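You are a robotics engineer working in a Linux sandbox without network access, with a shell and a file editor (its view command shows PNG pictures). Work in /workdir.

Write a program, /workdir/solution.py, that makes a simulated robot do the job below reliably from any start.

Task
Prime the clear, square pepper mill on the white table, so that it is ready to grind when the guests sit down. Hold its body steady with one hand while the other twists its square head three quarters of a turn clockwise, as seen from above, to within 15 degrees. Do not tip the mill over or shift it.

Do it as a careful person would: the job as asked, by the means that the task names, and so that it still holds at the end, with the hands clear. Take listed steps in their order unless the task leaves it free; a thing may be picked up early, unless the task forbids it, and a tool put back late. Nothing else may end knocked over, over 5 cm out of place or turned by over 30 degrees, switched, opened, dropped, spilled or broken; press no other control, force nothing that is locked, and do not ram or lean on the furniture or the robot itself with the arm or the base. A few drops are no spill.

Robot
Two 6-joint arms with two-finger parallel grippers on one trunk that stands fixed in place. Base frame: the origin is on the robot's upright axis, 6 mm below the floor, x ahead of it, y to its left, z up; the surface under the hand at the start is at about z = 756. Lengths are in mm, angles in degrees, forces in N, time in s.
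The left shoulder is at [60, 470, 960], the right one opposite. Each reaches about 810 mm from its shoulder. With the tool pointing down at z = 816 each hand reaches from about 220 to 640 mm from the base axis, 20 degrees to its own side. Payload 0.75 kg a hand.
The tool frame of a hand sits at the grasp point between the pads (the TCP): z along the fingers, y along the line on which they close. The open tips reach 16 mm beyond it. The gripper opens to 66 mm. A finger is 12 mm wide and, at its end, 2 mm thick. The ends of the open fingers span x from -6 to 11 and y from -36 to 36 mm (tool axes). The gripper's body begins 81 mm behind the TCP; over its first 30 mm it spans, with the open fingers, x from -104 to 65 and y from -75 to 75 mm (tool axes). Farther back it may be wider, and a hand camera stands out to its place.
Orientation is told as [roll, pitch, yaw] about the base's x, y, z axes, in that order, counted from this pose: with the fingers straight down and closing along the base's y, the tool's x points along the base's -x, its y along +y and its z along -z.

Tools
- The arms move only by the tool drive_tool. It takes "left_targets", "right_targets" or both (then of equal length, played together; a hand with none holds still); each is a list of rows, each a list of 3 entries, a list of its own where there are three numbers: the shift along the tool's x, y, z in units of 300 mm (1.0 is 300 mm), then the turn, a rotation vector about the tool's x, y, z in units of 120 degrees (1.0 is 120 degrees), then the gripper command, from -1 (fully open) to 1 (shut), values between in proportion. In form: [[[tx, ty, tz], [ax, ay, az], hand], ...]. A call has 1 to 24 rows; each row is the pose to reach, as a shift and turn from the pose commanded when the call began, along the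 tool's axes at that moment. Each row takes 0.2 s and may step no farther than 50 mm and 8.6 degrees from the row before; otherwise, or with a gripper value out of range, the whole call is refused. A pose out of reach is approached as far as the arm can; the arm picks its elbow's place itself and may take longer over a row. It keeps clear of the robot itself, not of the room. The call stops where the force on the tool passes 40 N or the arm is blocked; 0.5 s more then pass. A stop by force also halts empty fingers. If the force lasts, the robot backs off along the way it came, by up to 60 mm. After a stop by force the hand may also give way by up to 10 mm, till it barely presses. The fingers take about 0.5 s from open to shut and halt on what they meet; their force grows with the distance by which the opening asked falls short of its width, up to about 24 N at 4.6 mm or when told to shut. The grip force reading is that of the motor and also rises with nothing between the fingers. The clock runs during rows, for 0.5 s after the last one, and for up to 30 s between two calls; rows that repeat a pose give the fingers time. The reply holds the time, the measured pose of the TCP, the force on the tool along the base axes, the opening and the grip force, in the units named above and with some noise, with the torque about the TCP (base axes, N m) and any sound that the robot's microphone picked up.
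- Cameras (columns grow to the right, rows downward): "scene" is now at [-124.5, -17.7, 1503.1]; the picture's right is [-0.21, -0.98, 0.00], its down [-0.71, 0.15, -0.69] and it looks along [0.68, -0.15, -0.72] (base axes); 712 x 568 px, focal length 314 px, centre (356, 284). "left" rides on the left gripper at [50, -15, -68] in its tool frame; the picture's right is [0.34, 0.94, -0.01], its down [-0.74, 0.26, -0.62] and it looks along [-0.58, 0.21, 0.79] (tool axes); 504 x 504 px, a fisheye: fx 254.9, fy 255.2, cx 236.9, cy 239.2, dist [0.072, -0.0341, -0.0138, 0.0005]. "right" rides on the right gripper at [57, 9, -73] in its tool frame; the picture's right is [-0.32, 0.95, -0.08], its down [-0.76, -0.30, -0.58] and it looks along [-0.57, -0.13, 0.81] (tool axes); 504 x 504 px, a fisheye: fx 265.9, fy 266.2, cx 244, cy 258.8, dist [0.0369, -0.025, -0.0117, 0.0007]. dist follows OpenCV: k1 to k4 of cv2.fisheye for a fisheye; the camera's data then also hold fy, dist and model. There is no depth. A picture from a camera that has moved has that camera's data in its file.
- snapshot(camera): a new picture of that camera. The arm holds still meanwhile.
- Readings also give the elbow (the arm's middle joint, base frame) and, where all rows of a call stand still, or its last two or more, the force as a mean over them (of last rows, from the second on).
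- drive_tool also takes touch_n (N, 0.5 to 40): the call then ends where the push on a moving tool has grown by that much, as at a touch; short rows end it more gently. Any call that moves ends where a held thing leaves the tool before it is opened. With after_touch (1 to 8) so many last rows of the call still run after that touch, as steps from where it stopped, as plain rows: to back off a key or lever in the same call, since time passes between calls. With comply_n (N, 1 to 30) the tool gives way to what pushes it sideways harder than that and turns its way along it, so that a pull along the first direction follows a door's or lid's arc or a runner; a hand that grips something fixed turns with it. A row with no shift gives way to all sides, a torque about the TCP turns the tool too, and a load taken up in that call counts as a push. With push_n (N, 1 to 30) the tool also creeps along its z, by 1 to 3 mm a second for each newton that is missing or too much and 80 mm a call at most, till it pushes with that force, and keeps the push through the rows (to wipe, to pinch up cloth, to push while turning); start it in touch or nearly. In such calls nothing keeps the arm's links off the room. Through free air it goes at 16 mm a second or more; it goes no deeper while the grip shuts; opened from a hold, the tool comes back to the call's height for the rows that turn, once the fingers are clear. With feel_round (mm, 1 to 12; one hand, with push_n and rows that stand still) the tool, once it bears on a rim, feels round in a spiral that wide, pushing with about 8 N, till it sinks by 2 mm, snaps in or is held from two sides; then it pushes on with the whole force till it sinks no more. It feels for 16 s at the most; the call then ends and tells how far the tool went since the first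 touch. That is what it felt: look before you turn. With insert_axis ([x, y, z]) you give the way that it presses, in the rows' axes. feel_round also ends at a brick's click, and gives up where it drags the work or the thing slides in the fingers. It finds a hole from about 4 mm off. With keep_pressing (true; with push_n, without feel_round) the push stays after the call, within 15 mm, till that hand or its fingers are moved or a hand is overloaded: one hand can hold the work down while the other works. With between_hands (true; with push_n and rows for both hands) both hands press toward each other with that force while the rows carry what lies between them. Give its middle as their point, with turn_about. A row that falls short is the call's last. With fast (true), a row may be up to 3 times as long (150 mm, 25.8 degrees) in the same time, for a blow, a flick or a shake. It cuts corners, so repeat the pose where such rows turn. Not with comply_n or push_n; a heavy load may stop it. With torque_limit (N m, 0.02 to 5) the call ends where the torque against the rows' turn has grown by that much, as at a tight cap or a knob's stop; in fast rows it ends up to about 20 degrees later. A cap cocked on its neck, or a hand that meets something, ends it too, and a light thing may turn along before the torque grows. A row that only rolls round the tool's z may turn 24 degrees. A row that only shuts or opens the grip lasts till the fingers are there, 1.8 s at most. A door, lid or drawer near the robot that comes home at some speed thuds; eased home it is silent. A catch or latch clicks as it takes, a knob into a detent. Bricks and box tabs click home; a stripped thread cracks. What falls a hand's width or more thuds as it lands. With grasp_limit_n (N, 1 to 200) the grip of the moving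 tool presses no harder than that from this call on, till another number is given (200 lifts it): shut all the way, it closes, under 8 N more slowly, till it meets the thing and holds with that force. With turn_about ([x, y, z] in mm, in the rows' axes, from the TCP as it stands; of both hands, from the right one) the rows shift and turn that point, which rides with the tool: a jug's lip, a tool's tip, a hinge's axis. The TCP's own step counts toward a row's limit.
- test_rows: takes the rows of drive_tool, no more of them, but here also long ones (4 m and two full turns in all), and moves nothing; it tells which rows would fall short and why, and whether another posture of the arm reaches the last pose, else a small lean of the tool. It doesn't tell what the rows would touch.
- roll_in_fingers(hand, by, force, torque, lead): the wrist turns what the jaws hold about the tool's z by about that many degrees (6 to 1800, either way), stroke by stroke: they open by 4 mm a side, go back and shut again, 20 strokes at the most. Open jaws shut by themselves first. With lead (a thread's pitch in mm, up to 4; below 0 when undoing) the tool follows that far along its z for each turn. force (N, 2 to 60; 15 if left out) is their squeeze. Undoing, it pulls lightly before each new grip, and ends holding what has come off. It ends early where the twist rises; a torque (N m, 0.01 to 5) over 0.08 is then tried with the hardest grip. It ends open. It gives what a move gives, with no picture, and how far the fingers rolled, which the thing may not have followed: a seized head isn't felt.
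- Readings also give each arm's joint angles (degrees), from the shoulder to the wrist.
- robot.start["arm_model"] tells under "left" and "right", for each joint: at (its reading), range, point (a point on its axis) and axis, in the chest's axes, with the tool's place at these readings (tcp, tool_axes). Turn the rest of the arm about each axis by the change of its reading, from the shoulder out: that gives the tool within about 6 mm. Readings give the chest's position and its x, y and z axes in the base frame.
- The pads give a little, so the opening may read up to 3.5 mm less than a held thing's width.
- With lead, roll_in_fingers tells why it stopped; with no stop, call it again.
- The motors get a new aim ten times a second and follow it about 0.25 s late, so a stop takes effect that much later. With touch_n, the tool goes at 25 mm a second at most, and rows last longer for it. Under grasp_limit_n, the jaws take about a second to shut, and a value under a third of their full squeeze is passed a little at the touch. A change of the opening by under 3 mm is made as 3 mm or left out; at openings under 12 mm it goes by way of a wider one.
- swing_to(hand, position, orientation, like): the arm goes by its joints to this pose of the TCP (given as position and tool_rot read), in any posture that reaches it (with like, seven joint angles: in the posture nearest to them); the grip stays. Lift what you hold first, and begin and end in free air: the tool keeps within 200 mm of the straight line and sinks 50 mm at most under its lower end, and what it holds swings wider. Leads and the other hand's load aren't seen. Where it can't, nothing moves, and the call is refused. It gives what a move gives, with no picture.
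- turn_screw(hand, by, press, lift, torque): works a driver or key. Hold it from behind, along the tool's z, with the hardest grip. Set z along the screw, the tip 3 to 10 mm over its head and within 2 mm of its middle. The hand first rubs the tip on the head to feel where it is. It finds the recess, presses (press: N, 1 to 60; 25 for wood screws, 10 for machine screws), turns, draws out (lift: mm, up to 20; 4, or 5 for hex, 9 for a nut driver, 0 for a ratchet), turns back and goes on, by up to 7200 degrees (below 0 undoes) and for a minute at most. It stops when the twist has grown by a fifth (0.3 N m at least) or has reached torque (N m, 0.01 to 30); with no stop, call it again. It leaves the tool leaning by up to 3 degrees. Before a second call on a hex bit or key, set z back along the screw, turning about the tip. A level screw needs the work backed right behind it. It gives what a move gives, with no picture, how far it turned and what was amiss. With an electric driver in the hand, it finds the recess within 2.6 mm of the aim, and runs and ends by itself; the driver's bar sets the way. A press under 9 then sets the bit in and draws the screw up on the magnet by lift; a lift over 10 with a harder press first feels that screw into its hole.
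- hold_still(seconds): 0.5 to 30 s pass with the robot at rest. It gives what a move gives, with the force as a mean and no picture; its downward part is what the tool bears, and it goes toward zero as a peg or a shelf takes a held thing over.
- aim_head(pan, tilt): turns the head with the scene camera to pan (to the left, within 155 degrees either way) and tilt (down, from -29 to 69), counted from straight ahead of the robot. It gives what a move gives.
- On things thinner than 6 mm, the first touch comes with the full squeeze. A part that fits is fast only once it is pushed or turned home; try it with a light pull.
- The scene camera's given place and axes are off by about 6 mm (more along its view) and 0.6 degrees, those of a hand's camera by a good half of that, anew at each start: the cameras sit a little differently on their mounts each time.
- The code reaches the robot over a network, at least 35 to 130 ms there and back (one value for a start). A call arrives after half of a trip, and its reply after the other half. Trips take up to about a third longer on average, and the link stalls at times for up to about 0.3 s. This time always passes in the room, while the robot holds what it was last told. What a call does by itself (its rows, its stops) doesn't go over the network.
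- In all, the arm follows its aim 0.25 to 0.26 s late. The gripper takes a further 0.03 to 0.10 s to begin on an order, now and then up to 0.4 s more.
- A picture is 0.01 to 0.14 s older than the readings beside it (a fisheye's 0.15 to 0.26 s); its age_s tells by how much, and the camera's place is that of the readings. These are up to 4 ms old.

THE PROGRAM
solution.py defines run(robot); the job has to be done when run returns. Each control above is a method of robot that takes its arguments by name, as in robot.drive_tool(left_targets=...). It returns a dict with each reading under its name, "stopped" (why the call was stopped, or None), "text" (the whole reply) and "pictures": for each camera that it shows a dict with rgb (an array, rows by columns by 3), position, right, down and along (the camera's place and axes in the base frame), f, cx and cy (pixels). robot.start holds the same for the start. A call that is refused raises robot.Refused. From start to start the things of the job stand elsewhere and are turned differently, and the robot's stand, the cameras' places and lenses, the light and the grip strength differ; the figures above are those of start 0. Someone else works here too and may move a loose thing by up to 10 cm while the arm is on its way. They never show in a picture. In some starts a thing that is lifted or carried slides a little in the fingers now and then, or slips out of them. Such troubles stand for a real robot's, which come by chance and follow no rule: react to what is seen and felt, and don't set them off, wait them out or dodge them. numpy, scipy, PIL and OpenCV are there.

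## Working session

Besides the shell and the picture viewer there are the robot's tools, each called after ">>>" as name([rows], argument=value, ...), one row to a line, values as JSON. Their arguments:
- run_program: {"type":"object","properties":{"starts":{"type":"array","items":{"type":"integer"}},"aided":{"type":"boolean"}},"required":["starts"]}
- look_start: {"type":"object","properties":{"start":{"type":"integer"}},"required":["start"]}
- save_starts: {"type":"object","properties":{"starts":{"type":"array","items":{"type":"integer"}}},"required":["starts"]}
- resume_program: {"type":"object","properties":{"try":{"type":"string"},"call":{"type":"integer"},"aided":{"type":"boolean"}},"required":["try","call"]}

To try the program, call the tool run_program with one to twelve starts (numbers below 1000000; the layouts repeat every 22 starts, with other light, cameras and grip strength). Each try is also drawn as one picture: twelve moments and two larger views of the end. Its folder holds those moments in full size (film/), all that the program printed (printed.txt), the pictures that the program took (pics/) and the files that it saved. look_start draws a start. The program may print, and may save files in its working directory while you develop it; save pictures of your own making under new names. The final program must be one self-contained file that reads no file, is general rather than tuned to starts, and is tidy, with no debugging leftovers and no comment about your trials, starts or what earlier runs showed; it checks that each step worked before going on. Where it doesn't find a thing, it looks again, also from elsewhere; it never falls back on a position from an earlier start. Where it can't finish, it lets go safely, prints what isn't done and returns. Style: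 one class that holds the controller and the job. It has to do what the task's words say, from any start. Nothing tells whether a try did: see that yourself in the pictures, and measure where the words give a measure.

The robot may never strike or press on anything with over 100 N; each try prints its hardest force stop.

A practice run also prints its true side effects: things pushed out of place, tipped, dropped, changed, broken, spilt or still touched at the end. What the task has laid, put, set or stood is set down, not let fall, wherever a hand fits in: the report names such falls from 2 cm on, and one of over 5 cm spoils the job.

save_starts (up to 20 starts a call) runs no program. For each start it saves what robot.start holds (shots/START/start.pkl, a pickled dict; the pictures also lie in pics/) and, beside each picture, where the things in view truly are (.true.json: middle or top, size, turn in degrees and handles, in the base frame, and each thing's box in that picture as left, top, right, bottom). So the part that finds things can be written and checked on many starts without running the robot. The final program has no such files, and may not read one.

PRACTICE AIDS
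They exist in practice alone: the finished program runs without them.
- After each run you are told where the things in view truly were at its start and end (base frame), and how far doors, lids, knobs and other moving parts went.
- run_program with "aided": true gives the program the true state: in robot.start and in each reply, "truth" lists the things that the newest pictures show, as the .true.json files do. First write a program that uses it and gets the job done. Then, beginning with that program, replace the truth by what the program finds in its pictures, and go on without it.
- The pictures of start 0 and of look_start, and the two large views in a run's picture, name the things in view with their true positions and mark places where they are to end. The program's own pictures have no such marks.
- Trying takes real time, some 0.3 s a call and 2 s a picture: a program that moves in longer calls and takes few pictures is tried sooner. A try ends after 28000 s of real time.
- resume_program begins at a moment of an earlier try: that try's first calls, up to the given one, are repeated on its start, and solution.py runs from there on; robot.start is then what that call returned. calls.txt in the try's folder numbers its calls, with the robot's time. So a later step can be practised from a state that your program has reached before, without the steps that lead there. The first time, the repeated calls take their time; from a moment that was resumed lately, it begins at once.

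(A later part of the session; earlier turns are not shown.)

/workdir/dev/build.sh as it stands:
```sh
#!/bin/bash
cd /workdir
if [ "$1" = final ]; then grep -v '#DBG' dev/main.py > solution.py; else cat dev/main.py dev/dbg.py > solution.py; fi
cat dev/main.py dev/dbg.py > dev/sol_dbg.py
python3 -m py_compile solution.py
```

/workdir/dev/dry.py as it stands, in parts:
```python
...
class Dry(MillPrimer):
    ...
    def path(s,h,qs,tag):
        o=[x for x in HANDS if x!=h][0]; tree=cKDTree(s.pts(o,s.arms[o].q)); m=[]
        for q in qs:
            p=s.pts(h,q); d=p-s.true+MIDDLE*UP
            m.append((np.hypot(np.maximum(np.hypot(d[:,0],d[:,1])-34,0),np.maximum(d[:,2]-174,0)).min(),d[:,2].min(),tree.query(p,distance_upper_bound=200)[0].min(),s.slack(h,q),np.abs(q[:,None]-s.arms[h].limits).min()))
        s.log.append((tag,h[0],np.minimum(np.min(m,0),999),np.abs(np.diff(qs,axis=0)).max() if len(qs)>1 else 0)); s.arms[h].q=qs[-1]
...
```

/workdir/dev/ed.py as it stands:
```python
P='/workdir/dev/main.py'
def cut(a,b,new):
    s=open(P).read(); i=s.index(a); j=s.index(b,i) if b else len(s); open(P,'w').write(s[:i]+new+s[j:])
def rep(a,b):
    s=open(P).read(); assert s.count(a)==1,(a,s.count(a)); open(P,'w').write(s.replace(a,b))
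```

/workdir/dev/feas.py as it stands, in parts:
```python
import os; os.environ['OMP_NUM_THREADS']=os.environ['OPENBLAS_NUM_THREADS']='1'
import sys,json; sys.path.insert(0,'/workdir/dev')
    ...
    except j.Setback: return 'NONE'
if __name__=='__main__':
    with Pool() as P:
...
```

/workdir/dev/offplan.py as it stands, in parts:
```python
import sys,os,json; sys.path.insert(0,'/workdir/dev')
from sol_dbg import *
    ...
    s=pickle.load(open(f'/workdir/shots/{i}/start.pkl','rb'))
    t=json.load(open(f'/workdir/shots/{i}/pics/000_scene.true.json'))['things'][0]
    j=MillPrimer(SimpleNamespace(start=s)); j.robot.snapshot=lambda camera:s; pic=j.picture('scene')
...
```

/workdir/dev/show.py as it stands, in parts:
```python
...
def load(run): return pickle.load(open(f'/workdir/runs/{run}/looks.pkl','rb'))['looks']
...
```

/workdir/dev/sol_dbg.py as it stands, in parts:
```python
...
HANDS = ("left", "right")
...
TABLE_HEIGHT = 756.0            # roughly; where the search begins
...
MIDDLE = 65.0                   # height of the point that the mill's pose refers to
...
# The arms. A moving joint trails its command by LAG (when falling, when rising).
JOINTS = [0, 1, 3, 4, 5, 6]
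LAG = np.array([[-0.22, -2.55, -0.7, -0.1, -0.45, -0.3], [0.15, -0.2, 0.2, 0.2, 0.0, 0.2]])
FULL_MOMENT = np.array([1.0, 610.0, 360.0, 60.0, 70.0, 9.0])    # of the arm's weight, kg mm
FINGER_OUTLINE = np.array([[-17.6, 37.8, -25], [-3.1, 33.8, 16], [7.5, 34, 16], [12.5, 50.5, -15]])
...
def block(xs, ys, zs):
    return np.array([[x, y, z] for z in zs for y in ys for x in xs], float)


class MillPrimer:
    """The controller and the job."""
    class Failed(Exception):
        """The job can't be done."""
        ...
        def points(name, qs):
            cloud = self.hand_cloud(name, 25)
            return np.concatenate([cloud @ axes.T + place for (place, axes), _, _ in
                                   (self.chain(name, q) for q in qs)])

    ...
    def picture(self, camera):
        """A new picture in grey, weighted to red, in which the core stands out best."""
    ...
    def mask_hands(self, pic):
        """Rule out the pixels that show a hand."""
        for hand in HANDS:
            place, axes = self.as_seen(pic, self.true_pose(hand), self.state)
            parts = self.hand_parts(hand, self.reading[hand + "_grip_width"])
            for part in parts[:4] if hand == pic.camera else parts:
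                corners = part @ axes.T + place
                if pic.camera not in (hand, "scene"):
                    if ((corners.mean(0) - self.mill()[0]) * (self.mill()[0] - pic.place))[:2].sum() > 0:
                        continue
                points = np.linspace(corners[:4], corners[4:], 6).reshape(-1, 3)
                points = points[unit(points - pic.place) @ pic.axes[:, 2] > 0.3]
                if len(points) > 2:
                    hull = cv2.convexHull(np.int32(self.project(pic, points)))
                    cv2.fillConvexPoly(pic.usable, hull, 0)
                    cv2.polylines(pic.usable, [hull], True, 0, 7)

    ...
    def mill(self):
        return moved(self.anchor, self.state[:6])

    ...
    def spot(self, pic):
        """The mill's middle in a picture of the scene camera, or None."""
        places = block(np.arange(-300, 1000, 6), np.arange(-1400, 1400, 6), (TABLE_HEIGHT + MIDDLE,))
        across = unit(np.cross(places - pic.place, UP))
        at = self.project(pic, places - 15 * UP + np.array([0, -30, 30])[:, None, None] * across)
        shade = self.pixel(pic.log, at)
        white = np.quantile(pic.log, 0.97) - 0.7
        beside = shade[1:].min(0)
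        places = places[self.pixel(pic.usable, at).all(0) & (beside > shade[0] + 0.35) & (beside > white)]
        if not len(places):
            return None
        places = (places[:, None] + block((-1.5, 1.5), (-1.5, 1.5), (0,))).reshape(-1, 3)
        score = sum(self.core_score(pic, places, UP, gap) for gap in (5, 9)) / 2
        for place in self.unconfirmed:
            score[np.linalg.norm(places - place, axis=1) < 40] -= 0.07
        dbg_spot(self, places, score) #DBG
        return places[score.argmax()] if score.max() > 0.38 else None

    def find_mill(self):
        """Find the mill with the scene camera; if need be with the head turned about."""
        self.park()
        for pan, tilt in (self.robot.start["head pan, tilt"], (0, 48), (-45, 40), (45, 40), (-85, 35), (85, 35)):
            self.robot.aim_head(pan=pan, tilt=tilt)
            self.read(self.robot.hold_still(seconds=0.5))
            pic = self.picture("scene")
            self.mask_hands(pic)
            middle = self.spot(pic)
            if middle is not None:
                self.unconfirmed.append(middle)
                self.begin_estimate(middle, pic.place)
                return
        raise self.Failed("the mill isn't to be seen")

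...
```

```bash
cd /workdir && cat > dev/spots.py <<'EOF'
import os; os.environ['OMP_NUM_THREADS']=os.environ['OPENBLAS_NUM_THREADS']='1'
import sys,glob,json,re; sys.path.insert(0,'/workdir/dev')
import sol_dbg
from sol_dbg import *
from PIL import Image
from multiprocessing import Pool
def one(f):
    n=int(re.search(r'start(\d+)',f).group(1)); L=n%22
    st=pickle.load(open(f'/workdir/shots/{L}/start.pkl','rb')); t=json.load(open(f'/workdir/shots/{L}/pics/000_scene.true.json'))['things'][0]
    shot=json.load(open(f[:-3]+'json')); shot['rgb']=np.array(Image.open(f).convert('RGB'))
    j=MillPrimer(SimpleNamespace(start=st,snapshot=lambda camera:dict(pictures={camera:shot})))
    got={}
    sol_dbg.dbg_spot=lambda s,p,sc:got.update(p=p,s=sc)
    j.spot(j.picture('scene'))
    if not got: return f,L,None
    p,s=got['p'],got['s']; near=np.linalg.norm(p[:,:2]-t['centre'][:2],axis=1)<70
    reach=np.all([np.linalg.norm(p-j.arms[h].points[1],axis=1)<850 for h in HANDS],0)
    def b(m): return (round(float(s[m].max()),2),p[m][s[m].argmax()][:2].round().tolist()) if m.any() else (-1,None)
    return f,L,(b(near),b(~near&reach),b(~near&~reach))
if __name__=='__main__':
    fs=[f for a in sys.argv[1:] for f in sorted(glob.glob(f'/workdir/runs/{a}/pics/*_scene.png')) if '000_scene' not in f]
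    with Pool() as P:
        for f,L,r in P.map(one,fs): print(f[14:].replace('/pics',''),L,r)
EOF
python3 dev/spots.py '011*' '012*' '013*' '014*'
```

```text
011_start25/006_scene.png 3 ((0.6, [466.0, 6.0]), (0.14, [470.0, -250.0]), (0.28, [622.0, 602.0]))
011_start27/005_scene.png 5 ((0.58, [400.0, 164.0]), (0.15, [442.0, -162.0]), (0.21, [544.0, 678.0]))
011_start29/006_scene.png 7 ((0.58, [548.0, 12.0]), (0.07, [674.0, 8.0]), (0.23, [584.0, 564.0]))
011_start30/005_scene.png 8 ((0.59, [424.0, -136.0]), (0.13, [400.0, -294.0]), (0.24, [640.0, 498.0]))
011_start31/005_scene.png 9 ((0.58, [458.0, 6.0]), (0.1, [538.0, 6.0]), (0.29, [778.0, 524.0]))
011_start34/006_scene.png 12 ((0.57, [502.0, 90.0]), (0.12, [410.0, -274.0]), (0.15, [788.0, 702.0]))
011_start35/006_scene.png 13 ((0.56, [334.0, -10.0]), (0.23, [352.0, -180.0]), (0.26, [586.0, 704.0]))
011_start36/006_scene.png 14 ((0.59, [554.0, -22.0]), (0.06, [664.0, -24.0]), (0.33, [256.0, -676.0]))
011_start38/006_scene.png 16 ((0.6, [340.0, 8.0]), (0.28, [430.0, -262.0]), (0.25, [730.0, 636.0]))
011_start39/006_scene.png 17 ((0.57, [584.0, 24.0]), (0.28, [488.0, -108.0]), (0.13, [232.0, 414.0]))
011_start41/006_scene.png 19 ((0.59, [316.0, -70.0]), (0.07, [640.0, -54.0]), (0.35, [-116.0, -1170.0]))
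011_start41/040_scene.png 19 ((0.58, [316.0, -70.0]), (0.06, [644.0, -58.0]), (0.35, [-116.0, -1170.0]))
011_start42/006_scene.png 20 ((0.57, [412.0, -16.0]), (0.09, [512.0, -22.0]), (0.21, [754.0, 822.0]))
012_start22/006_scene.png 0 ((0.57, [514.0, 26.0]), (0.07, [596.0, 24.0]), (0.48, [478.0, 1172.0]))
012_start22/026_scene.png 0 ((0.57, [514.0, 26.0]), (0.13, [584.0, 26.0]), (0.47, [482.0, 1178.0]))
012_start23/006_scene.png 1 ((0.57, [436.0, 126.0]), (0.09, [404.0, -204.0]), (0.19, [556.0, 650.0]))
012_start26/006_scene.png 4 ((0.57, [440.0, 26.0]), (0.1, [616.0, -18.0]), (0.18, [580.0, 626.0]))
012_start26/073_scene.png 4 ((0.56, [440.0, 26.0]), (0.11, [616.0, -18.0]), (0.18, [586.0, 636.0]))
012_start28/006_scene.png 6 ((0.6, [496.0, 2.0]), (0.17, [578.0, -0.0]), (0.28, [974.0, -388.0]))
012_start28/110_scene.png 6 ((0.58, [500.0, 2.0]), (0.17, [578.0, -0.0]), (0.28, [974.0, -388.0]))
012_start33/006_scene.png 11 ((0.59, [392.0, 2.0]), (0.1, [410.0, -292.0]), (0.2, [716.0, 816.0]))
012_start37/006_scene.png 15 ((0.6, [454.0, 38.0]), (0.14, [500.0, -148.0]), (0.26, [782.0, 900.0]))
012_start40/006_scene.png 18 ((0.58, [428.0, -10.0]), (0.02, [532.0, -10.0]), (0.19, [746.0, 764.0]))
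012_start42/006_scene.png 20 ((0.57, [412.0, -16.0]), (0.09, [512.0, -22.0]), (0.21, [536.0, 548.0]))
013_start45/005_scene.png 1 ((0.59, [416.0, 122.0]), (0.12, [610.0, 24.0]), (0.31, [598.0, 714.0]))
013_start47/006_scene.png 3 ((0.57, [484.0, 14.0]), (0.1, [470.0, -244.0]), (0.27, [766.0, 896.0]))
013_start49/006_scene.png 5 ((0.57, [392.0, 156.0]), (0.28, [382.0, -162.0]), (0.24, [452.0, 714.0]))
013_start49/051_scene.png 5 ((0.58, [392.0, 156.0]), (0.28, [382.0, -166.0]), (0.26, [610.0, 752.0]))
013_start49/096_scene.png 5 ((0.58, [392.0, 156.0]), (0.28, [382.0, -166.0]), (0.26, [610.0, 752.0]))
013_start49/141_scene.png 5 ((0.58, [392.0, 156.0]), (0.28, [382.0, -162.0]), (0.26, [610.0, 752.0]))
013_start49/182_scene.png 5 ((0.58, [392.0, 156.0]), (0.28, [382.0, -162.0]), (0.26, [610.0, 752.0]))
013_start49/223_scene.png 5 ((0.58, [392.0, 156.0]), (0.28, [382.0, -166.0]), (0.26, [610.0, 752.0]))
013_start49/264_scene.png 5 ((0.58, [392.0, 156.0]), (0.28, [382.0, -162.0]), (0.26, [610.0, 752.0]))
013_start52/006_scene.png 8 ((0.58, [416.0, -124.0]), (0.13, [400.0, -282.0]), (0.18, [640.0, 522.0]))
013_start56/006_scene.png 12 ((0.58, [488.0, 96.0]), (0.21, [442.0, -264.0]), (0.22, [644.0, 248.0]))
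013_start61/006_scene.png 17 ((0.58, [562.0, 30.0]), (0.13, [214.0, 338.0]), (0.16, [688.0, 680.0]))
014_start110/006_scene.png 0 ((0.57, [512.0, 20.0]), (0.05, [620.0, 24.0]), (0.33, [836.0, 504.0]))
014_start111/006_scene.png 1 ((0.57, [416.0, 120.0]), (0.09, [706.0, -36.0]), (0.33, [604.0, 716.0]))
014_start112/006_scene.png 2 ((0.55, [400.0, -712.0]), (0.33, [376.0, 90.0]), (0.37, [710.0, -634.0]))
014_start113/006_scene.png 3 ((0.56, [470.0, 6.0]), (0.16, [482.0, -244.0]), (0.24, [902.0, -342.0]))
014_start114/006_scene.png 4 ((0.55, [436.0, 44.0]), (0.26, [440.0, -210.0]), (0.29, [608.0, 696.0]))
014_start115/005_scene.png 5 ((0.59, [400.0, 152.0]), (0.13, [626.0, 86.0]), (0.36, [806.0, 822.0]))
014_start116/006_scene.png 6 ((0.57, [494.0, 20.0]), (0.05, [622.0, 24.0]), (0.23, [284.0, 764.0]))
014_start117/006_scene.png 7 ((0.58, [512.0, 18.0]), (0.02, [650.0, 18.0]), (0.22, [218.0, 692.0]))
014_start118/006_scene.png 8 ((0.57, [424.0, -138.0]), (0.18, [412.0, -288.0]), (0.37, [-262.0, -1182.0]))
014_start119/006_scene.png 9 ((0.59, [448.0, -6.0]), (0.07, [538.0, -6.0]), (0.27, [776.0, 494.0]))
014_start120/006_scene.png 10 ((-1, None), (-1, None), (0.36, [734.0, -466.0]))
014_start120/009_scene.png 10 ((-1, None), (-1, None), (0.42, [514.0, 1032.0]))
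014_start121/006_scene.png 11 ((0.58, [400.0, 8.0]), (0.08, [500.0, 12.0]), (0.18, [818.0, -384.0]))
```

```bash
cd /workdir && python3 - <<'EOF'
import sys; sys.path.insert(0,'dev')
from ed import *
rep('''        """The mill's middle in a picture of the scene camera, or None."""
        places = block(np.arange(-300, 1000, 6), np.arange(-1400, 1400, 6), (TABLE_HEIGHT + MIDDLE,))
''','''        """The mill's middle, if a picture of the scene camera shows it where both hands reach; else None."""
        places = block(np.arange(0, REACH, 6), np.arange(-REACH, REACH, 6), (TABLE_HEIGHT + MIDDLE,))
        for arm in self.arms.values():
            places = places[np.linalg.norm(places - arm.points[1], axis=1) < REACH]
''')
rep('''score.max() > 0.38 else None''','''score.max() > 0.42 else None''')
rep('''(0, 48), (-45, 40), (45, 40), (-85, 35), (85, 35)):''','''(0, 48), (-30, 55), (30, 55), (0, 35)):''')
rep('''raise self.Failed("the mill isn't to be seen")''','''raise self.Failed("the mill isn't to be seen within reach of both hands, and it may not be shifted")''')
rep('''        for hand in HANDS:
            if np.linalg.norm(self.mill()[0] - self.arms[hand].points[1]) > 850:
                raise self.Failed(f"the mill stands beyond the {hand} arm's reach and may not be shifted")
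''','')
rep('''JOINTS = [0, 1, 3, 4, 5, 6]
''','''JOINTS = [0, 1, 3, 4, 5, 6]
REACH = 850.0                   # from a shoulder to the mill's middle, at the very most
''')
EOF
bash dev/build.sh final; awk 'length>120' solution.py; python3 dev/spots.py '014*' ; python3 - <<'EOF'
import sys,json; sys.path.insert(0,'/workdir/dev')
from sol_dbg import *
for L in range(22):
    st=pickle.load(open(f'/workdir/shots/{L}/start.pkl','rb')); t=json.load(open(f'/workdir/shots/{L}/pics/000_scene.true.json'))['things'][0]
    j=MillPrimer(SimpleNamespace(start=st))
    print(L,[int(np.linalg.norm(np.array(t['centre'])-j.arms[h].points[1])) for h in HANDS],end='; ')
print(j.arms['left'].points[1])
EOF
```

```text
014_start110/006_scene.png 0 ((0.58, [512.0, 22.0]), (0.05, [620.0, 24.0]), (-1, None))
014_start111/006_scene.png 1 ((0.57, [418.0, 120.0]), (0.08, [706.0, -38.0]), (-0.04, [296.0, -336.0]))
014_start112/006_scene.png 2 ((-1, None), (0.32, [376.0, 88.0]), (-1, None))
014_start113/006_scene.png 3 ((0.54, [466.0, 4.0]), (0.17, [478.0, -246.0]), (-1, None))
014_start114/006_scene.png 4 ((0.56, [436.0, 42.0]), (0.23, [434.0, -210.0]), (-1, None))
014_start115/005_scene.png 5 ((0.59, [398.0, 154.0]), (0.12, [610.0, 82.0]), (-0.1, [380.0, -306.0]))
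014_start116/006_scene.png 6 ((0.56, [494.0, 18.0]), (0.05, [622.0, 22.0]), (-1, None))
014_start117/006_scene.png 7 ((0.57, [512.0, 16.0]), (0.02, [646.0, 22.0]), (-1, None))
014_start118/006_scene.png 8 ((0.58, [424.0, -138.0]), (0.18, [344.0, -276.0]), (0.12, [410.0, -294.0]))
014_start119/006_scene.png 9 ((0.59, [448.0, -8.0]), (0.06, [538.0, -6.0]), (-0.03, [236.0, 352.0]))
014_start120/006_scene.png 10 None
014_start120/009_scene.png 10 None
014_start121/006_scene.png 11 ((0.57, [398.0, 10.0]), (0.06, [502.0, 12.0]), (0.04, [434.0, -282.0]))
0 [649, 684]; 1 [526, 709]; 2 [1236, 435]; 3 [635, 648]; 4 [604, 660]; 5 [485, 721]; 6 [656, 673]; 7 [678, 690]; 8 [718, 519]; 9 [642, 636]; 10 [1594, 663]; 11 [607, 614]; 12 [602, 734]; 13 [583, 565]; 14 [694, 675]; 15 [614, 652]; 16 [563, 575]; 17 [688, 731]; 18 [619, 629]; 19 [629, 506]; 20 [619, 590]; 21 [659, 660]; [ 59.9 470.0 960.0]
```

>>> run_program(starts=[220,221,222,223,224,225,226,227,228,229,230,231])

```text
start 220: the program ran to its end; ended at 184 s after 118 calls; force stops 0; side effects: none; picture: runs/015_start220/film.png
truly, at the start (base frame, mm): pepper mill middle [512.0, 25.0, 819.0], turned 96.0 degrees; pepper mill head middle [512.0, 25.0, 899.0], turned to -0.0 degrees (shut 0.0, open 360.0)
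truly, at the end (base frame, mm): pepper mill middle [511.0, 24.0, 819.0], turned 96.0 degrees; pepper mill head middle [511.0, 24.0, 899.0], turned to 270.3 degrees (shut 0.0, open 360.0); napkin middle [490.0, -470.0, 778.0], its own corners [[534.0, -562.0, 790.0], [434.0, -554.0, 782.0], [435.0, -550.0, 797.0], [515.0, -564.0, 797.0]], 18% lying open; square plate middle [487.0, -472.0, 770.0], turned -3.0 degrees; paper place mat middle [531.0, -448.0, 758.0], its own corners [[279.0, -581.0, 758.0], [730.0, -631.0, 759.0], [776.0, -319.0, 759.0], [325.0, -268.0, 758.0]], 100% lying open
truly, parts that move: pepper mill head turns from 0 (shut) to 360 (open) degrees: -0 at the start, -0 to 270.3 on the way, 270.3 at the end
The mill is primed: its head is turned 270 degrees clockwise.

start 221: the program ran to its end; ended at 209 s after 127 calls; force stops 0; side effects: none; picture: runs/015_start221/film.png
truly, at the start (base frame, mm): pepper mill middle [426.0, 120.0, 815.0], turned -98.0 degrees; pepper mill head middle [426.0, 120.0, 895.0], turned to -0.0 degrees (shut 0.0, open 360.0); napkin middle [429.0, -309.0, 774.0], its own corners [[489.0, -392.0, 787.0], [388.0, -402.0, 778.0], [389.0, -398.0, 794.0], [470.0, -397.0, 793.0]], 18% lying open
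truly, at the end (base frame, mm): pepper mill middle [428.0, 119.0, 815.0], turned -97.0 degrees; pepper mill head middle [428.0, 119.0, 895.0], turned to 269.1 degrees (shut 0.0, open 360.0); napkin middle [429.0, -309.0, 774.0], its own corners [[489.0, -392.0, 787.0], [388.0, -402.0, 778.0], [389.0, -398.0, 794.0], [470.0, -397.0, 793.0]], 18% lying open; square plate middle [426.0, -311.0, 766.0], turned 8.0 degrees; paper place mat middle [465.0, -279.0, 754.0], its own corners [[241.0, -457.0, 755.0], [693.0, -424.0, 755.0], [682.0, -108.0, 756.0], [230.0, -141.0, 755.0]], 100% lying open
truly, parts that move: pepper mill head turns from 0 (shut) to 360 (open) degrees: -0 at the start, -0.1 to 269.1 on the way, 269.1 at the end
The mill is primed: its head is turned 270 degrees clockwise.

start 222: the program ran to its end; ended at 19 s after 19 calls; force stops 0; side effects: none; picture: runs/015_start222/film.png
truly, at the start (base frame, mm): pepper mill middle [394.0, -712.0, 822.0], turned -28.0 degrees; pepper mill head middle [394.0, -712.0, 902.0], turned to 0.0 degrees (shut 0.0, open 360.0)
truly, at the end (base frame, mm): pepper mill middle [394.0, -712.0, 822.0], turned -28.0 degrees; pepper mill head middle [394.0, -712.0, 902.0], turned to 0.0 degrees (shut 0.0, open 360.0)
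truly, parts that move: pepper mill head turns from 0 (shut) to 360 (open) degrees: 0 at the start, 0 to 0 on the way, 0 at the end
Not done: the mill isn't to be seen within reach of both hands, and it may not be shifted. The head is turned 0 of 270 degrees.

start 223: the program ran to its end; ended at 233 s after 141 calls; force stops 0; side effects: none; picture: runs/015_start223/film.png
truly, at the start (base frame, mm): pepper mill middle [475.0, 9.0, 820.0], turned -65.0 degrees; pepper mill head middle [475.0, 9.0, 900.0], turned to 0.0 degrees (shut 0.0, open 360.0)
truly, at the end (base frame, mm): pepper mill middle [474.0, 8.0, 820.0], turned -65.0 degrees; pepper mill head middle [474.0, 8.0, 900.0], turned to 269.3 degrees (shut 0.0, open 360.0); napkin middle [570.0, -353.0, 778.0], its own corners [[633.0, -434.0, 791.0], [532.0, -447.0, 783.0], [533.0, -443.0, 798.0], [614.0, -440.0, 798.0]], 18% lying open; square plate middle [567.0, -356.0, 770.0], turned 10.0 degrees
truly, parts that move: pepper mill head turns from 0 (shut) to 360 (open) degrees: 0 at the start, -0.6 to 269.3 on the way, 269.3 at the end
The mill is primed: its head is turned 270 degrees clockwise.

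start 224: the program ran to its end; ended at 192 s after 118 calls; force stops 0; side effects: none; picture: runs/015_start224/film.png
truly, at the start (base frame, mm): pepper mill middle [452.0, 38.0, 803.0], turned 172.0 degrees; pepper mill head middle [452.0, 38.0, 883.0], turned to -0.0 degrees (shut 0.0, open 360.0)
truly, at the end (base frame, mm): pepper mill middle [453.0, 38.0, 803.0], turned 172.0 degrees; pepper mill head middle [453.0, 38.0, 883.0], turned to 270.6 degrees (shut 0.0, open 360.0); napkin middle [493.0, -339.0, 762.0], its own corners [[556.0, -419.0, 774.0], [456.0, -434.0, 766.0], [457.0, -430.0, 782.0], [538.0, -425.0, 781.0]], 18% lying open; square plate middle [490.0, -342.0, 754.0], turned 10.0 degrees; paper place mat middle [528.0, -308.0, 742.0], its own corners [[312.0, -495.0, 742.0], [762.0, -443.0, 743.0], [737.0, -128.0, 744.0], [287.0, -179.0, 743.0]], 100% lying open
truly, parts that move: pepper mill head turns from 0 (shut) to 360 (open) degrees: -0 at the start, -0 to 270.6 on the way, 270.6 at the end
The mill is primed: its head is turned 270 degrees clockwise.

start 225: the program ran to its end; ended at 225 s after 146 calls; force stops 0; side effects: none; picture: runs/015_start225/film.png
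truly, at the start (base frame, mm): pepper mill middle [397.0, 151.0, 816.0], turned 25.0 degrees; pepper mill head middle [397.0, 151.0, 896.0], turned to 0.0 degrees (shut 0.0, open 360.0)
truly, at the end (base frame, mm): pepper mill middle [398.0, 153.0, 816.0], turned 25.0 degrees; pepper mill head middle [398.0, 153.0, 896.0], turned to 271.1 degrees (shut 0.0, open 360.0); napkin middle [465.0, -280.0, 775.0], its own corners [[528.0, -360.0, 788.0], [428.0, -374.0, 780.0], [429.0, -370.0, 795.0], [510.0, -366.0, 794.0]], 18% lying open; square plate middle [463.0, -282.0, 767.0], turned 10.0 degrees; paper place mat middle [500.0, -249.0, 755.0], its own corners [[283.0, -434.0, 756.0], [734.0, -385.0, 756.0], [711.0, -70.0, 757.0], [261.0, -119.0, 756.0]], 100% lying open
truly, parts that move: pepper mill head turns from 0 (shut) to 360 (open) degrees: 0 at the start, 0 to 271.1 on the way, 271.1 at the end
The mill is primed: its head is turned 272 degrees clockwise.

start 226: the program ran to its end; ended at 199 s after 123 calls; force stops 0; side effects: none; picture: runs/015_start226/film.png
truly, at the start (base frame, mm): pepper mill middle [507.0, 12.0, 815.0], turned -174.0 degrees; pepper mill head middle [507.0, 12.0, 894.0], turned to 0.0 degrees (shut 0.0, open 360.0)
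truly, at the end (base frame, mm): pepper mill middle [507.0, 12.0, 815.0], turned -174.0 degrees; pepper mill head middle [507.0, 12.0, 894.0], turned to 270.5 degrees (shut 0.0, open 360.0)
truly, parts that move: pepper mill head turns from 0 (shut) to 360 (open) degrees: 0 at the start, 0 to 270.5 on the way, 270.5 at the end
The mill is primed: its head is turned 270 degrees clockwise.

start 227: the program ran to its end; ended at 214 s after 139 calls; force stops 0; side effects: none; picture: runs/015_start227/film.png
truly, at the start (base frame, mm): pepper mill middle [537.0, 9.0, 818.0], turned 109.0 degrees; pepper mill head middle [537.0, 9.0, 898.0], turned to -0.0 degrees (shut 0.0, open 360.0)
truly, at the end (base frame, mm): pepper mill middle [537.0, 9.0, 818.0], turned 108.0 degrees; pepper mill head middle [537.0, 9.0, 898.0], turned to 271.6 degrees (shut 0.0, open 360.0)
truly, parts that move: pepper mill head turns from 0 (shut) to 360 (open) degrees: -0 at the start, -0.1 to 271.6 on the way, 271.6 at the end
The mill is primed: its head is turned 272 degrees clockwise.

start 228: the program ran to its end; ended at 206 s after 126 calls; force stops 0; side effects: none; picture: runs/015_start228/film.png
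truly, at the start (base frame, mm): pepper mill middle [424.0, -132.0, 810.0], turned 82.0 degrees; pepper mill head middle [424.0, -132.0, 890.0], turned to -0.0 degrees (shut 0.0, open 360.0); napkin middle [419.0, -399.0, 769.0], its own corners [[468.0, -489.0, 782.0], [367.0, -485.0, 774.0], [368.0, -482.0, 789.0], [448.0, -491.0, 788.0]], 18% lying open; square plate middle [416.0, -401.0, 761.0], turned 0.0 degrees; paper place mat middle [459.0, -374.0, 749.0], its own corners [[214.0, -521.0, 750.0], [666.0, -548.0, 750.0], [696.0, -233.0, 751.0], [244.0, -206.0, 750.0]], 100% lying open
truly, at the end (base frame, mm): pepper mill middle [424.0, -131.0, 810.0], turned 82.0 degrees; pepper mill head middle [424.0, -131.0, 890.0], turned to 269.8 degrees (shut 0.0, open 360.0); napkin middle [419.0, -399.0, 769.0], its own corners [[468.0, -489.0, 782.0], [367.0, -485.0, 774.0], [368.0, -482.0, 789.0], [448.0, -491.0, 788.0]], 18% lying open; square plate middle [416.0, -401.0, 761.0], turned 0.0 degrees; paper place mat middle [459.0, -374.0, 749.0], its own corners [[214.0, -521.0, 750.0], [666.0, -548.0, 750.0], [696.0, -233.0, 751.0], [244.0, -206.0, 750.0]], 100% lying open
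truly, parts that move: pepper mill head turns from 0 (shut) to 360 (open) degrees: -0 at the start, -0 to 269.8 on the way, 269.8 at the end
The mill is primed: its head is turned 270 degrees clockwise.

start 229: the program ran to its end; ended at 194 s after 120 calls; force stops 0; side effects: none; picture: runs/015_start229/film.png
truly, at the start (base frame, mm): pepper mill middle [468.0, -4.0, 811.0], turned 77.0 degrees; pepper mill head middle [468.0, -4.0, 890.0], turned to 0.0 degrees (shut 0.0, open 360.0)
truly, at the end (base frame, mm): pepper mill middle [468.0, -4.0, 811.0], turned 77.0 degrees; pepper mill head middle [468.0, -4.0, 890.0], turned to 270.2 degrees (shut 0.0, open 360.0); napkin middle [567.0, -408.0, 769.0], its own corners [[614.0, -499.0, 782.0], [513.0, -493.0, 774.0], [515.0, -489.0, 789.0], [595.0, -501.0, 789.0]], 18% lying open
truly, parts that move: pepper mill head turns from 0 (shut) to 360 (open) degrees: 0 at the start, 0 to 270.2 on the way, 270.2 at the end
The mill is primed: its head is turned 270 degrees clockwise.

start 230: the program ran to its end; ended at 19 s after 19 calls; force stops 0; side effects: none; picture: runs/015_start230/film.png
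truly, at the start (base frame, mm): pepper mill middle [87.0, -1118.0, 822.0], turned 157.0 degrees; pepper mill head middle [87.0, -1118.0, 902.0], turned to -0.0 degrees (shut 0.0, open 360.0)
truly, at the end (base frame, mm): 
truly, parts that move: pepper mill head turns from 0 (shut) to 360 (open) degrees: -0 at the start, -0 to -0 on the way, -0 at the end
Not done: the mill isn't to be seen within reach of both hands, and it may not be shifted. The head is turned 0 of 270 degrees.

start 231: the program ran to its end; ended at 221 s after 128 calls; force stops 0; side effects: none; picture: runs/015_start231/film.png
truly, at the start (base frame, mm): pepper mill middle [418.0, 5.0, 805.0], turned 169.0 degrees; pepper mill head middle [418.0, 5.0, 885.0], turned to -0.0 degrees (shut 0.0, open 360.0)
truly, at the end (base frame, mm): pepper mill middle [419.0, 6.0, 805.0], turned 169.0 degrees; pepper mill head middle [419.0, 6.0, 885.0], turned to 269.0 degrees (shut 0.0, open 360.0); napkin middle [549.0, -403.0, 763.0], its own corners [[611.0, -485.0, 776.0], [511.0, -497.0, 768.0], [512.0, -493.0, 783.0], [592.0, -490.0, 783.0]], 18% lying open; square plate middle [546.0, -406.0, 755.0], turned 9.0 degrees
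truly, parts that move: pepper mill head turns from 0 (shut) to 360 (open) degrees: -0 at the start, -0.2 to 269 on the way, 269 at the end
The mill is primed: its head is turned 270 degrees clockwise.
```

>>> run_program(starts=[232,233,234,235,236,237,238,239,240,241])

```text
start 232: the program ran to its end; ended at 189 s after 117 calls; force stops 0; side effects: none; picture: runs/016_start232/film.png
truly, at the start (base frame, mm): pepper mill middle [510.0, 94.0, 820.0], turned 75.0 degrees; pepper mill head middle [510.0, 94.0, 900.0], turned to 0.0 degrees (shut 0.0, open 360.0)
truly, at the end (base frame, mm): pepper mill middle [510.0, 95.0, 820.0], turned 76.0 degrees; pepper mill head middle [510.0, 95.0, 900.0], turned to 269.9 degrees (shut 0.0, open 360.0); napkin middle [488.0, -389.0, 779.0], its own corners [[535.0, -481.0, 791.0], [434.0, -475.0, 783.0], [436.0, -471.0, 799.0], [516.0, -483.0, 798.0]], 18% lying open; square plate middle [485.0, -391.0, 771.0], turned -1.0 degrees; paper place mat middle [529.0, -366.0, 759.0], its own corners [[281.0, -507.0, 760.0], [732.0, -544.0, 760.0], [769.0, -230.0, 761.0], [318.0, -193.0, 760.0]], 100% lying open
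truly, parts that move: pepper mill head turns from 0 (shut) to 360 (open) degrees: 0 at the start, 0 to 269.9 on the way, 269.9 at the end
The mill is primed: its head is turned 270 degrees clockwise.

start 233: the program ran to its end; ended at 217 s after 129 calls; force stops 0; side effects: none; picture: runs/016_start233/film.png
truly, at the start (base frame, mm): pepper mill middle [351.0, -11.0, 804.0], turned -93.0 degrees; pepper mill head middle [351.0, -11.0, 884.0], turned to 0.0 degrees (shut 0.0, open 360.0); napkin middle [436.0, -296.0, 763.0], its own corners [[497.0, -378.0, 776.0], [397.0, -389.0, 768.0], [398.0, -385.0, 783.0], [478.0, -384.0, 782.0]], 18% lying open; square plate middle [434.0, -298.0, 755.0], turned 8.0 degrees; paper place mat middle [472.0, -266.0, 743.0], its own corners [[250.0, -446.0, 744.0], [702.0, -409.0, 744.0], [687.0, -93.0, 745.0], [236.0, -130.0, 744.0]], 100% lying open
truly, at the end (base frame, mm): pepper mill middle [351.0, -10.0, 804.0], turned -93.0 degrees; pepper mill head middle [351.0, -10.0, 884.0], turned to 270.7 degrees (shut 0.0, open 360.0); napkin middle [436.0, -296.0, 763.0], its own corners [[497.0, -378.0, 776.0], [397.0, -389.0, 768.0], [398.0, -385.0, 783.0], [478.0, -384.0, 782.0]], 18% lying open; square plate middle [434.0, -298.0, 755.0], turned 8.0 degrees; paper place mat middle [472.0, -266.0, 743.0], its own corners [[250.0, -446.0, 744.0], [702.0, -409.0, 744.0], [687.0, -93.0, 745.0], [236.0, -130.0, 744.0]], 100% lying open
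truly, parts that move: pepper mill head turns from 0 (shut) to 360 (open) degrees: 0 at the start, 0 to 270.7 on the way, 270.7 at the end
The mill is primed: its head is turned 270 degrees clockwise.

start 234: the program ran to its end; ended at 187 s after 121 calls; force stops 0; side effects: none; picture: runs/016_start234/film.png
truly, at the start (base frame, mm): pepper mill middle [537.0, -14.0, 817.0], turned -171.0 degrees; pepper mill head middle [537.0, -14.0, 897.0], turned to -0.0 degrees (shut 0.0, open 360.0)
truly, at the end (base frame, mm): pepper mill middle [539.0, -12.0, 817.0], turned -171.0 degrees; pepper mill head middle [539.0, -12.0, 897.0], turned to 270.5 degrees (shut 0.0, open 360.0)
truly, parts that move: pepper mill head turns from 0 (shut) to 360 (open) degrees: -0 at the start, -0 to 270.5 on the way, 270.5 at the end
The mill is primed: its head is turned 270 degrees clockwise.

start 235: the program ran to its end; ended at 196 s after 125 calls; force stops 0; side effects: none; picture: runs/016_start235/film.png
truly, at the start (base frame, mm): pepper mill middle [457.0, 25.0, 809.0], turned 4.0 degrees; pepper mill head middle [457.0, 25.0, 889.0], turned to 0.0 degrees (shut 0.0, open 360.0)
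truly, at the end (base frame, mm): pepper mill middle [459.0, 26.0, 809.0], turned 5.0 degrees; pepper mill head middle [459.0, 26.0, 889.0], turned to 271.2 degrees (shut 0.0, open 360.0)
truly, parts that move: pepper mill head turns from 0 (shut) to 360 (open) degrees: 0 at the start, 0 to 271.2 on the way, 271.2 at the end
The mill is primed: its head is turned 270 degrees clockwise.

start 236: the program ran to its end; ended at 194 s after 118 calls; force stops 0; side effects: none; picture: runs/016_start236/film.png
truly, at the start (base frame, mm): pepper mill middle [348.0, 7.0, 817.0], turned -170.0 degrees; pepper mill head middle [348.0, 7.0, 897.0], turned to 0.0 degrees (shut 0.0, open 360.0)
truly, at the end (base frame, mm): pepper mill middle [348.0, 8.0, 817.0], turned -170.0 degrees; pepper mill head middle [348.0, 8.0, 897.0], turned to 270.4 degrees (shut 0.0, open 360.0); napkin middle [471.0, -382.0, 776.0], its own corners [[530.0, -465.0, 788.0], [429.0, -474.0, 780.0], [430.0, -470.0, 795.0], [511.0, -470.0, 795.0]], 18% lying open; square plate middle [468.0, -384.0, 768.0], turned 7.0 degrees; paper place mat middle [507.0, -353.0, 756.0], its own corners [[281.0, -527.0, 756.0], [734.0, -501.0, 757.0], [727.0, -184.0, 757.0], [274.0, -211.0, 756.0]], 100% lying open
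truly, parts that move: pepper mill head turns from 0 (shut) to 360 (open) degrees: 0 at the start, 0 to 270.4 on the way, 270.4 at the end
The mill is primed: its head is turned 270 degrees clockwise.

start 237: the program ran to its end; ended at 215 s after 139 calls; force stops 0; side effects: none; picture: runs/016_start237/film.png
truly, at the start (base frame, mm): pepper mill middle [573.0, 33.0, 819.0], turned 18.0 degrees; pepper mill head middle [573.0, 33.0, 898.0], turned to 0.0 degrees (shut 0.0, open 360.0); napkin middle [491.0, -202.0, 777.0], its own corners [[536.0, -294.0, 790.0], [435.0, -286.0, 782.0], [437.0, -282.0, 797.0], [516.0, -296.0, 797.0]], 18% lying open; square plate middle [488.0, -204.0, 769.0], turned -3.0 degrees
truly, at the end (base frame, mm): pepper mill middle [575.0, 34.0, 819.0], turned 18.0 degrees; pepper mill head middle [575.0, 34.0, 898.0], turned to 271.1 degrees (shut 0.0, open 360.0); napkin middle [491.0, -202.0, 777.0], its own corners [[536.0, -294.0, 790.0], [435.0, -286.0, 782.0], [437.0, -282.0, 797.0], [516.0, -296.0, 797.0]], 18% lying open; square plate middle [488.0, -204.0, 769.0], turned -3.0 degrees; paper place mat middle [532.0, -179.0, 758.0], its own corners [[281.0, -314.0, 758.0], [731.0, -363.0, 758.0], [776.0, -50.0, 759.0], [326.0, -1.0, 758.0]], 100% lying open
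truly, parts that move: pepper mill head turns from 0 (shut) to 360 (open) degrees: 0 at the start, 0 to 271.1 on the way, 271.1 at the end
The mill is primed: its head is turned 270 degrees clockwise.

start 238: the program ran to its end; ended at 190 s after 119 calls; force stops 0; side effects: none; picture: runs/016_start238/film.png
truly, at the start (base frame, mm): pepper mill middle [445.0, 7.0, 815.0], turned -94.0 degrees; pepper mill head middle [445.0, 7.0, 895.0], turned to -0.0 degrees (shut 0.0, open 360.0)
truly, at the end (base frame, mm): pepper mill middle [448.0, 6.0, 815.0], turned -94.0 degrees; pepper mill head middle [448.0, 6.0, 895.0], turned to 269.8 degrees (shut 0.0, open 360.0)
truly, parts that move: pepper mill head turns from 0 (shut) to 360 (open) degrees: -0 at the start, -0.2 to 269.8 on the way, 269.8 at the end
The mill is primed: its head is turned 270 degrees clockwise.

start 239: the program ran to its end; ended at 216 s after 128 calls; force stops 0; side effects: none; picture: runs/016_start239/film.png
truly, at the start (base frame, mm): pepper mill middle [334.0, -74.0, 802.0], turned 84.0 degrees; pepper mill head middle [334.0, -74.0, 882.0], turned to 0.0 degrees (shut 0.0, open 360.0); napkin middle [455.0, -332.0, 761.0], its own corners [[516.0, -414.0, 774.0], [415.0, -425.0, 766.0], [416.0, -421.0, 781.0], [497.0, -420.0, 780.0]], 18% lying open; square plate middle [452.0, -334.0, 753.0], turned 8.0 degrees; paper place mat middle [491.0, -302.0, 741.0], its own corners [[269.0, -481.0, 742.0], [720.0, -445.0, 742.0], [706.0, -129.0, 743.0], [255.0, -166.0, 742.0]], 100% lying open
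truly, at the end (base frame, mm): pepper mill middle [336.0, -75.0, 802.0], turned 84.0 degrees; pepper mill head middle [336.0, -75.0, 882.0], turned to 270.4 degrees (shut 0.0, open 360.0); napkin middle [455.0, -332.0, 761.0], its own corners [[516.0, -414.0, 774.0], [415.0, -425.0, 766.0], [416.0, -421.0, 781.0], [497.0, -420.0, 780.0]], 18% lying open; square plate middle [452.0, -334.0, 753.0], turned 8.0 degrees; paper place mat middle [491.0, -302.0, 741.0], its own corners [[269.0, -481.0, 742.0], [720.0, -445.0, 742.0], [706.0, -129.0, 743.0], [255.0, -166.0, 742.0]], 100% lying open
truly, parts that move: pepper mill head turns from 0 (shut) to 360 (open) degrees: 0 at the start, 0 to 270.4 on the way, 270.4 at the end
The mill is primed: its head is turned 270 degrees clockwise.

start 240: the program ran to its end; ended at 190 s after 119 calls; force stops 0; side effects: none; picture: runs/016_start240/film.png
truly, at the start (base frame, mm): pepper mill middle [414.0, -18.0, 819.0], turned -80.0 degrees; pepper mill head middle [414.0, -18.0, 899.0], turned to -0.0 degrees (shut 0.0, open 360.0)
truly, at the end (base frame, mm): pepper mill middle [414.0, -18.0, 819.0], turned -80.0 degrees; pepper mill head middle [414.0, -18.0, 899.0], turned to 269.8 degrees (shut 0.0, open 360.0)
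truly, parts that move: pepper mill head turns from 0 (shut) to 360 (open) degrees: -0 at the start, -0 to 269.8 on the way, 269.8 at the end
The mill is primed: its head is turned 270 degrees clockwise.

start 241: the program ran to its end; ended at 193 s after 119 calls; force stops 0; side effects: none; picture: runs/016_start241/film.png
truly, at the start (base frame, mm): pepper mill middle [502.0, 1.0, 820.0], turned -167.0 degrees; pepper mill head middle [502.0, 1.0, 900.0], turned to -0.0 degrees (shut 0.0, open 360.0); napkin middle [480.0, -263.0, 779.0], its own corners [[535.0, -350.0, 791.0], [434.0, -353.0, 783.0], [435.0, -349.0, 799.0], [516.0, -354.0, 798.0]], 18% lying open; square plate middle [478.0, -265.0, 771.0], turned 4.0 degrees
truly, at the end (base frame, mm): pepper mill middle [503.0, 2.0, 820.0], turned -168.0 degrees; pepper mill head middle [503.0, 2.0, 900.0], turned to 270.3 degrees (shut 0.0, open 360.0); napkin middle [480.0, -263.0, 779.0], its own corners [[535.0, -350.0, 791.0], [434.0, -353.0, 783.0], [435.0, -349.0, 799.0], [516.0, -354.0, 798.0]], 18% lying open; square plate middle [478.0, -265.0, 771.0], turned 4.0 degrees; paper place mat middle [518.0, -236.0, 759.0], its own corners [[283.0, -398.0, 760.0], [737.0, -396.0, 760.0], [747.0, -80.0, 761.0], [294.0, -82.0, 760.0]], 100% lying open
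truly, parts that move: pepper mill head turns from 0 (shut) to 360 (open) degrees: -0 at the start, -0 to 270.3 on the way, 270.3 at the end
The mill is primed: its head is turned 270 degrees clockwise.
```

View /workdir/runs/015_start225/film.png

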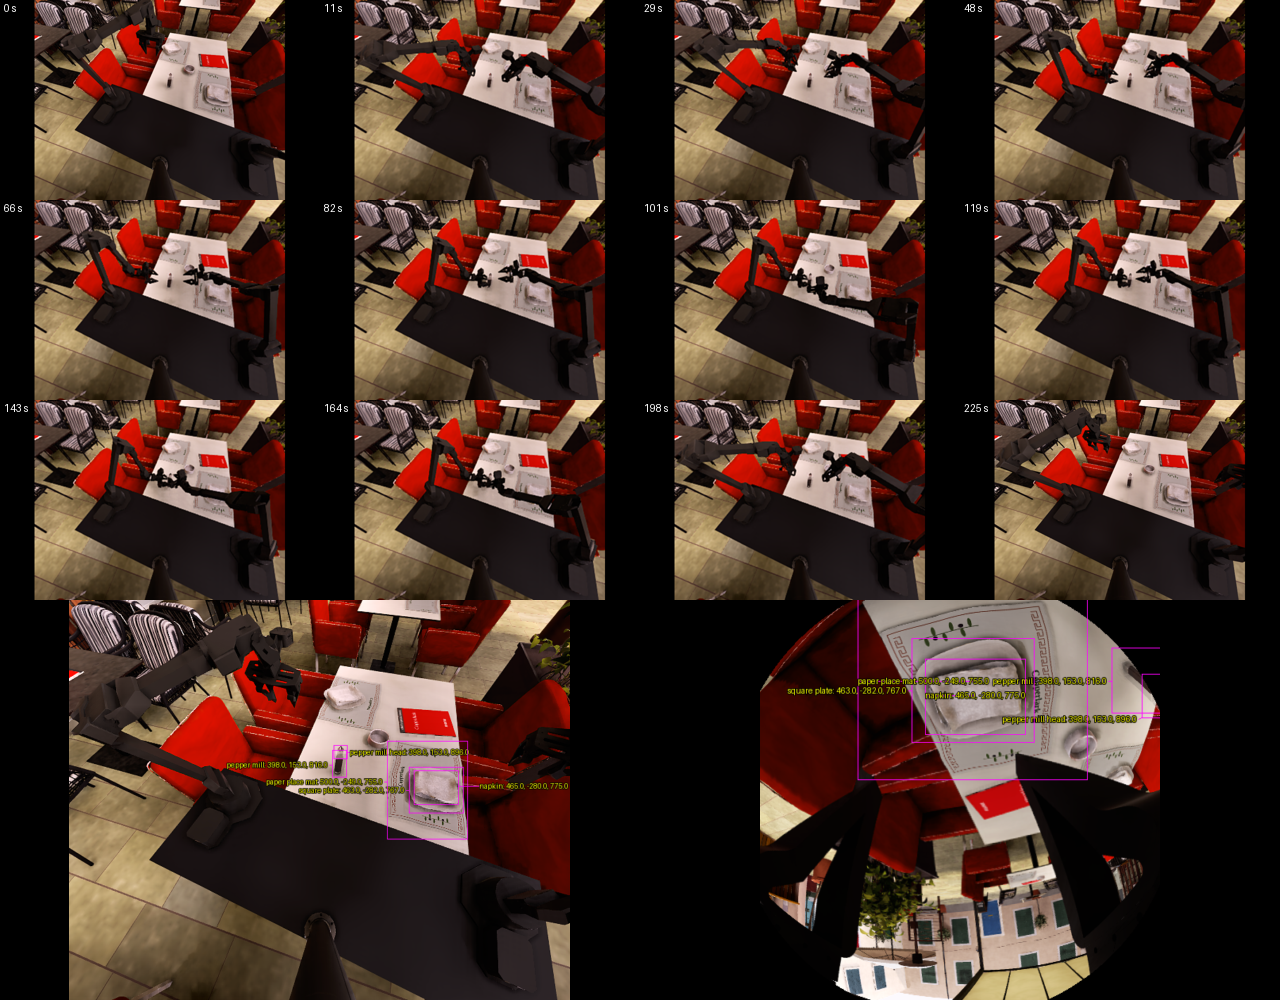

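```bash
cd /workdir && diff <(grep -v '#DBG' dev/main.py) solution.py && echo same; grep -nE "dbg|DBG|truth|open\(|pickle|imwrite|np\.save" solution.py; grep -l "Starting over\|aren't clear" runs/01[56]_start*/printed.txt; ls -l solution.py runs/015_start220/printed.txt
```

```text
same
-rw-r--r-- 1 agent agent    62 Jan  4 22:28 runs/015_start220/printed.txt
-rw-r--r-- 1 agent agent 50291 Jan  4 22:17 solution.py
```

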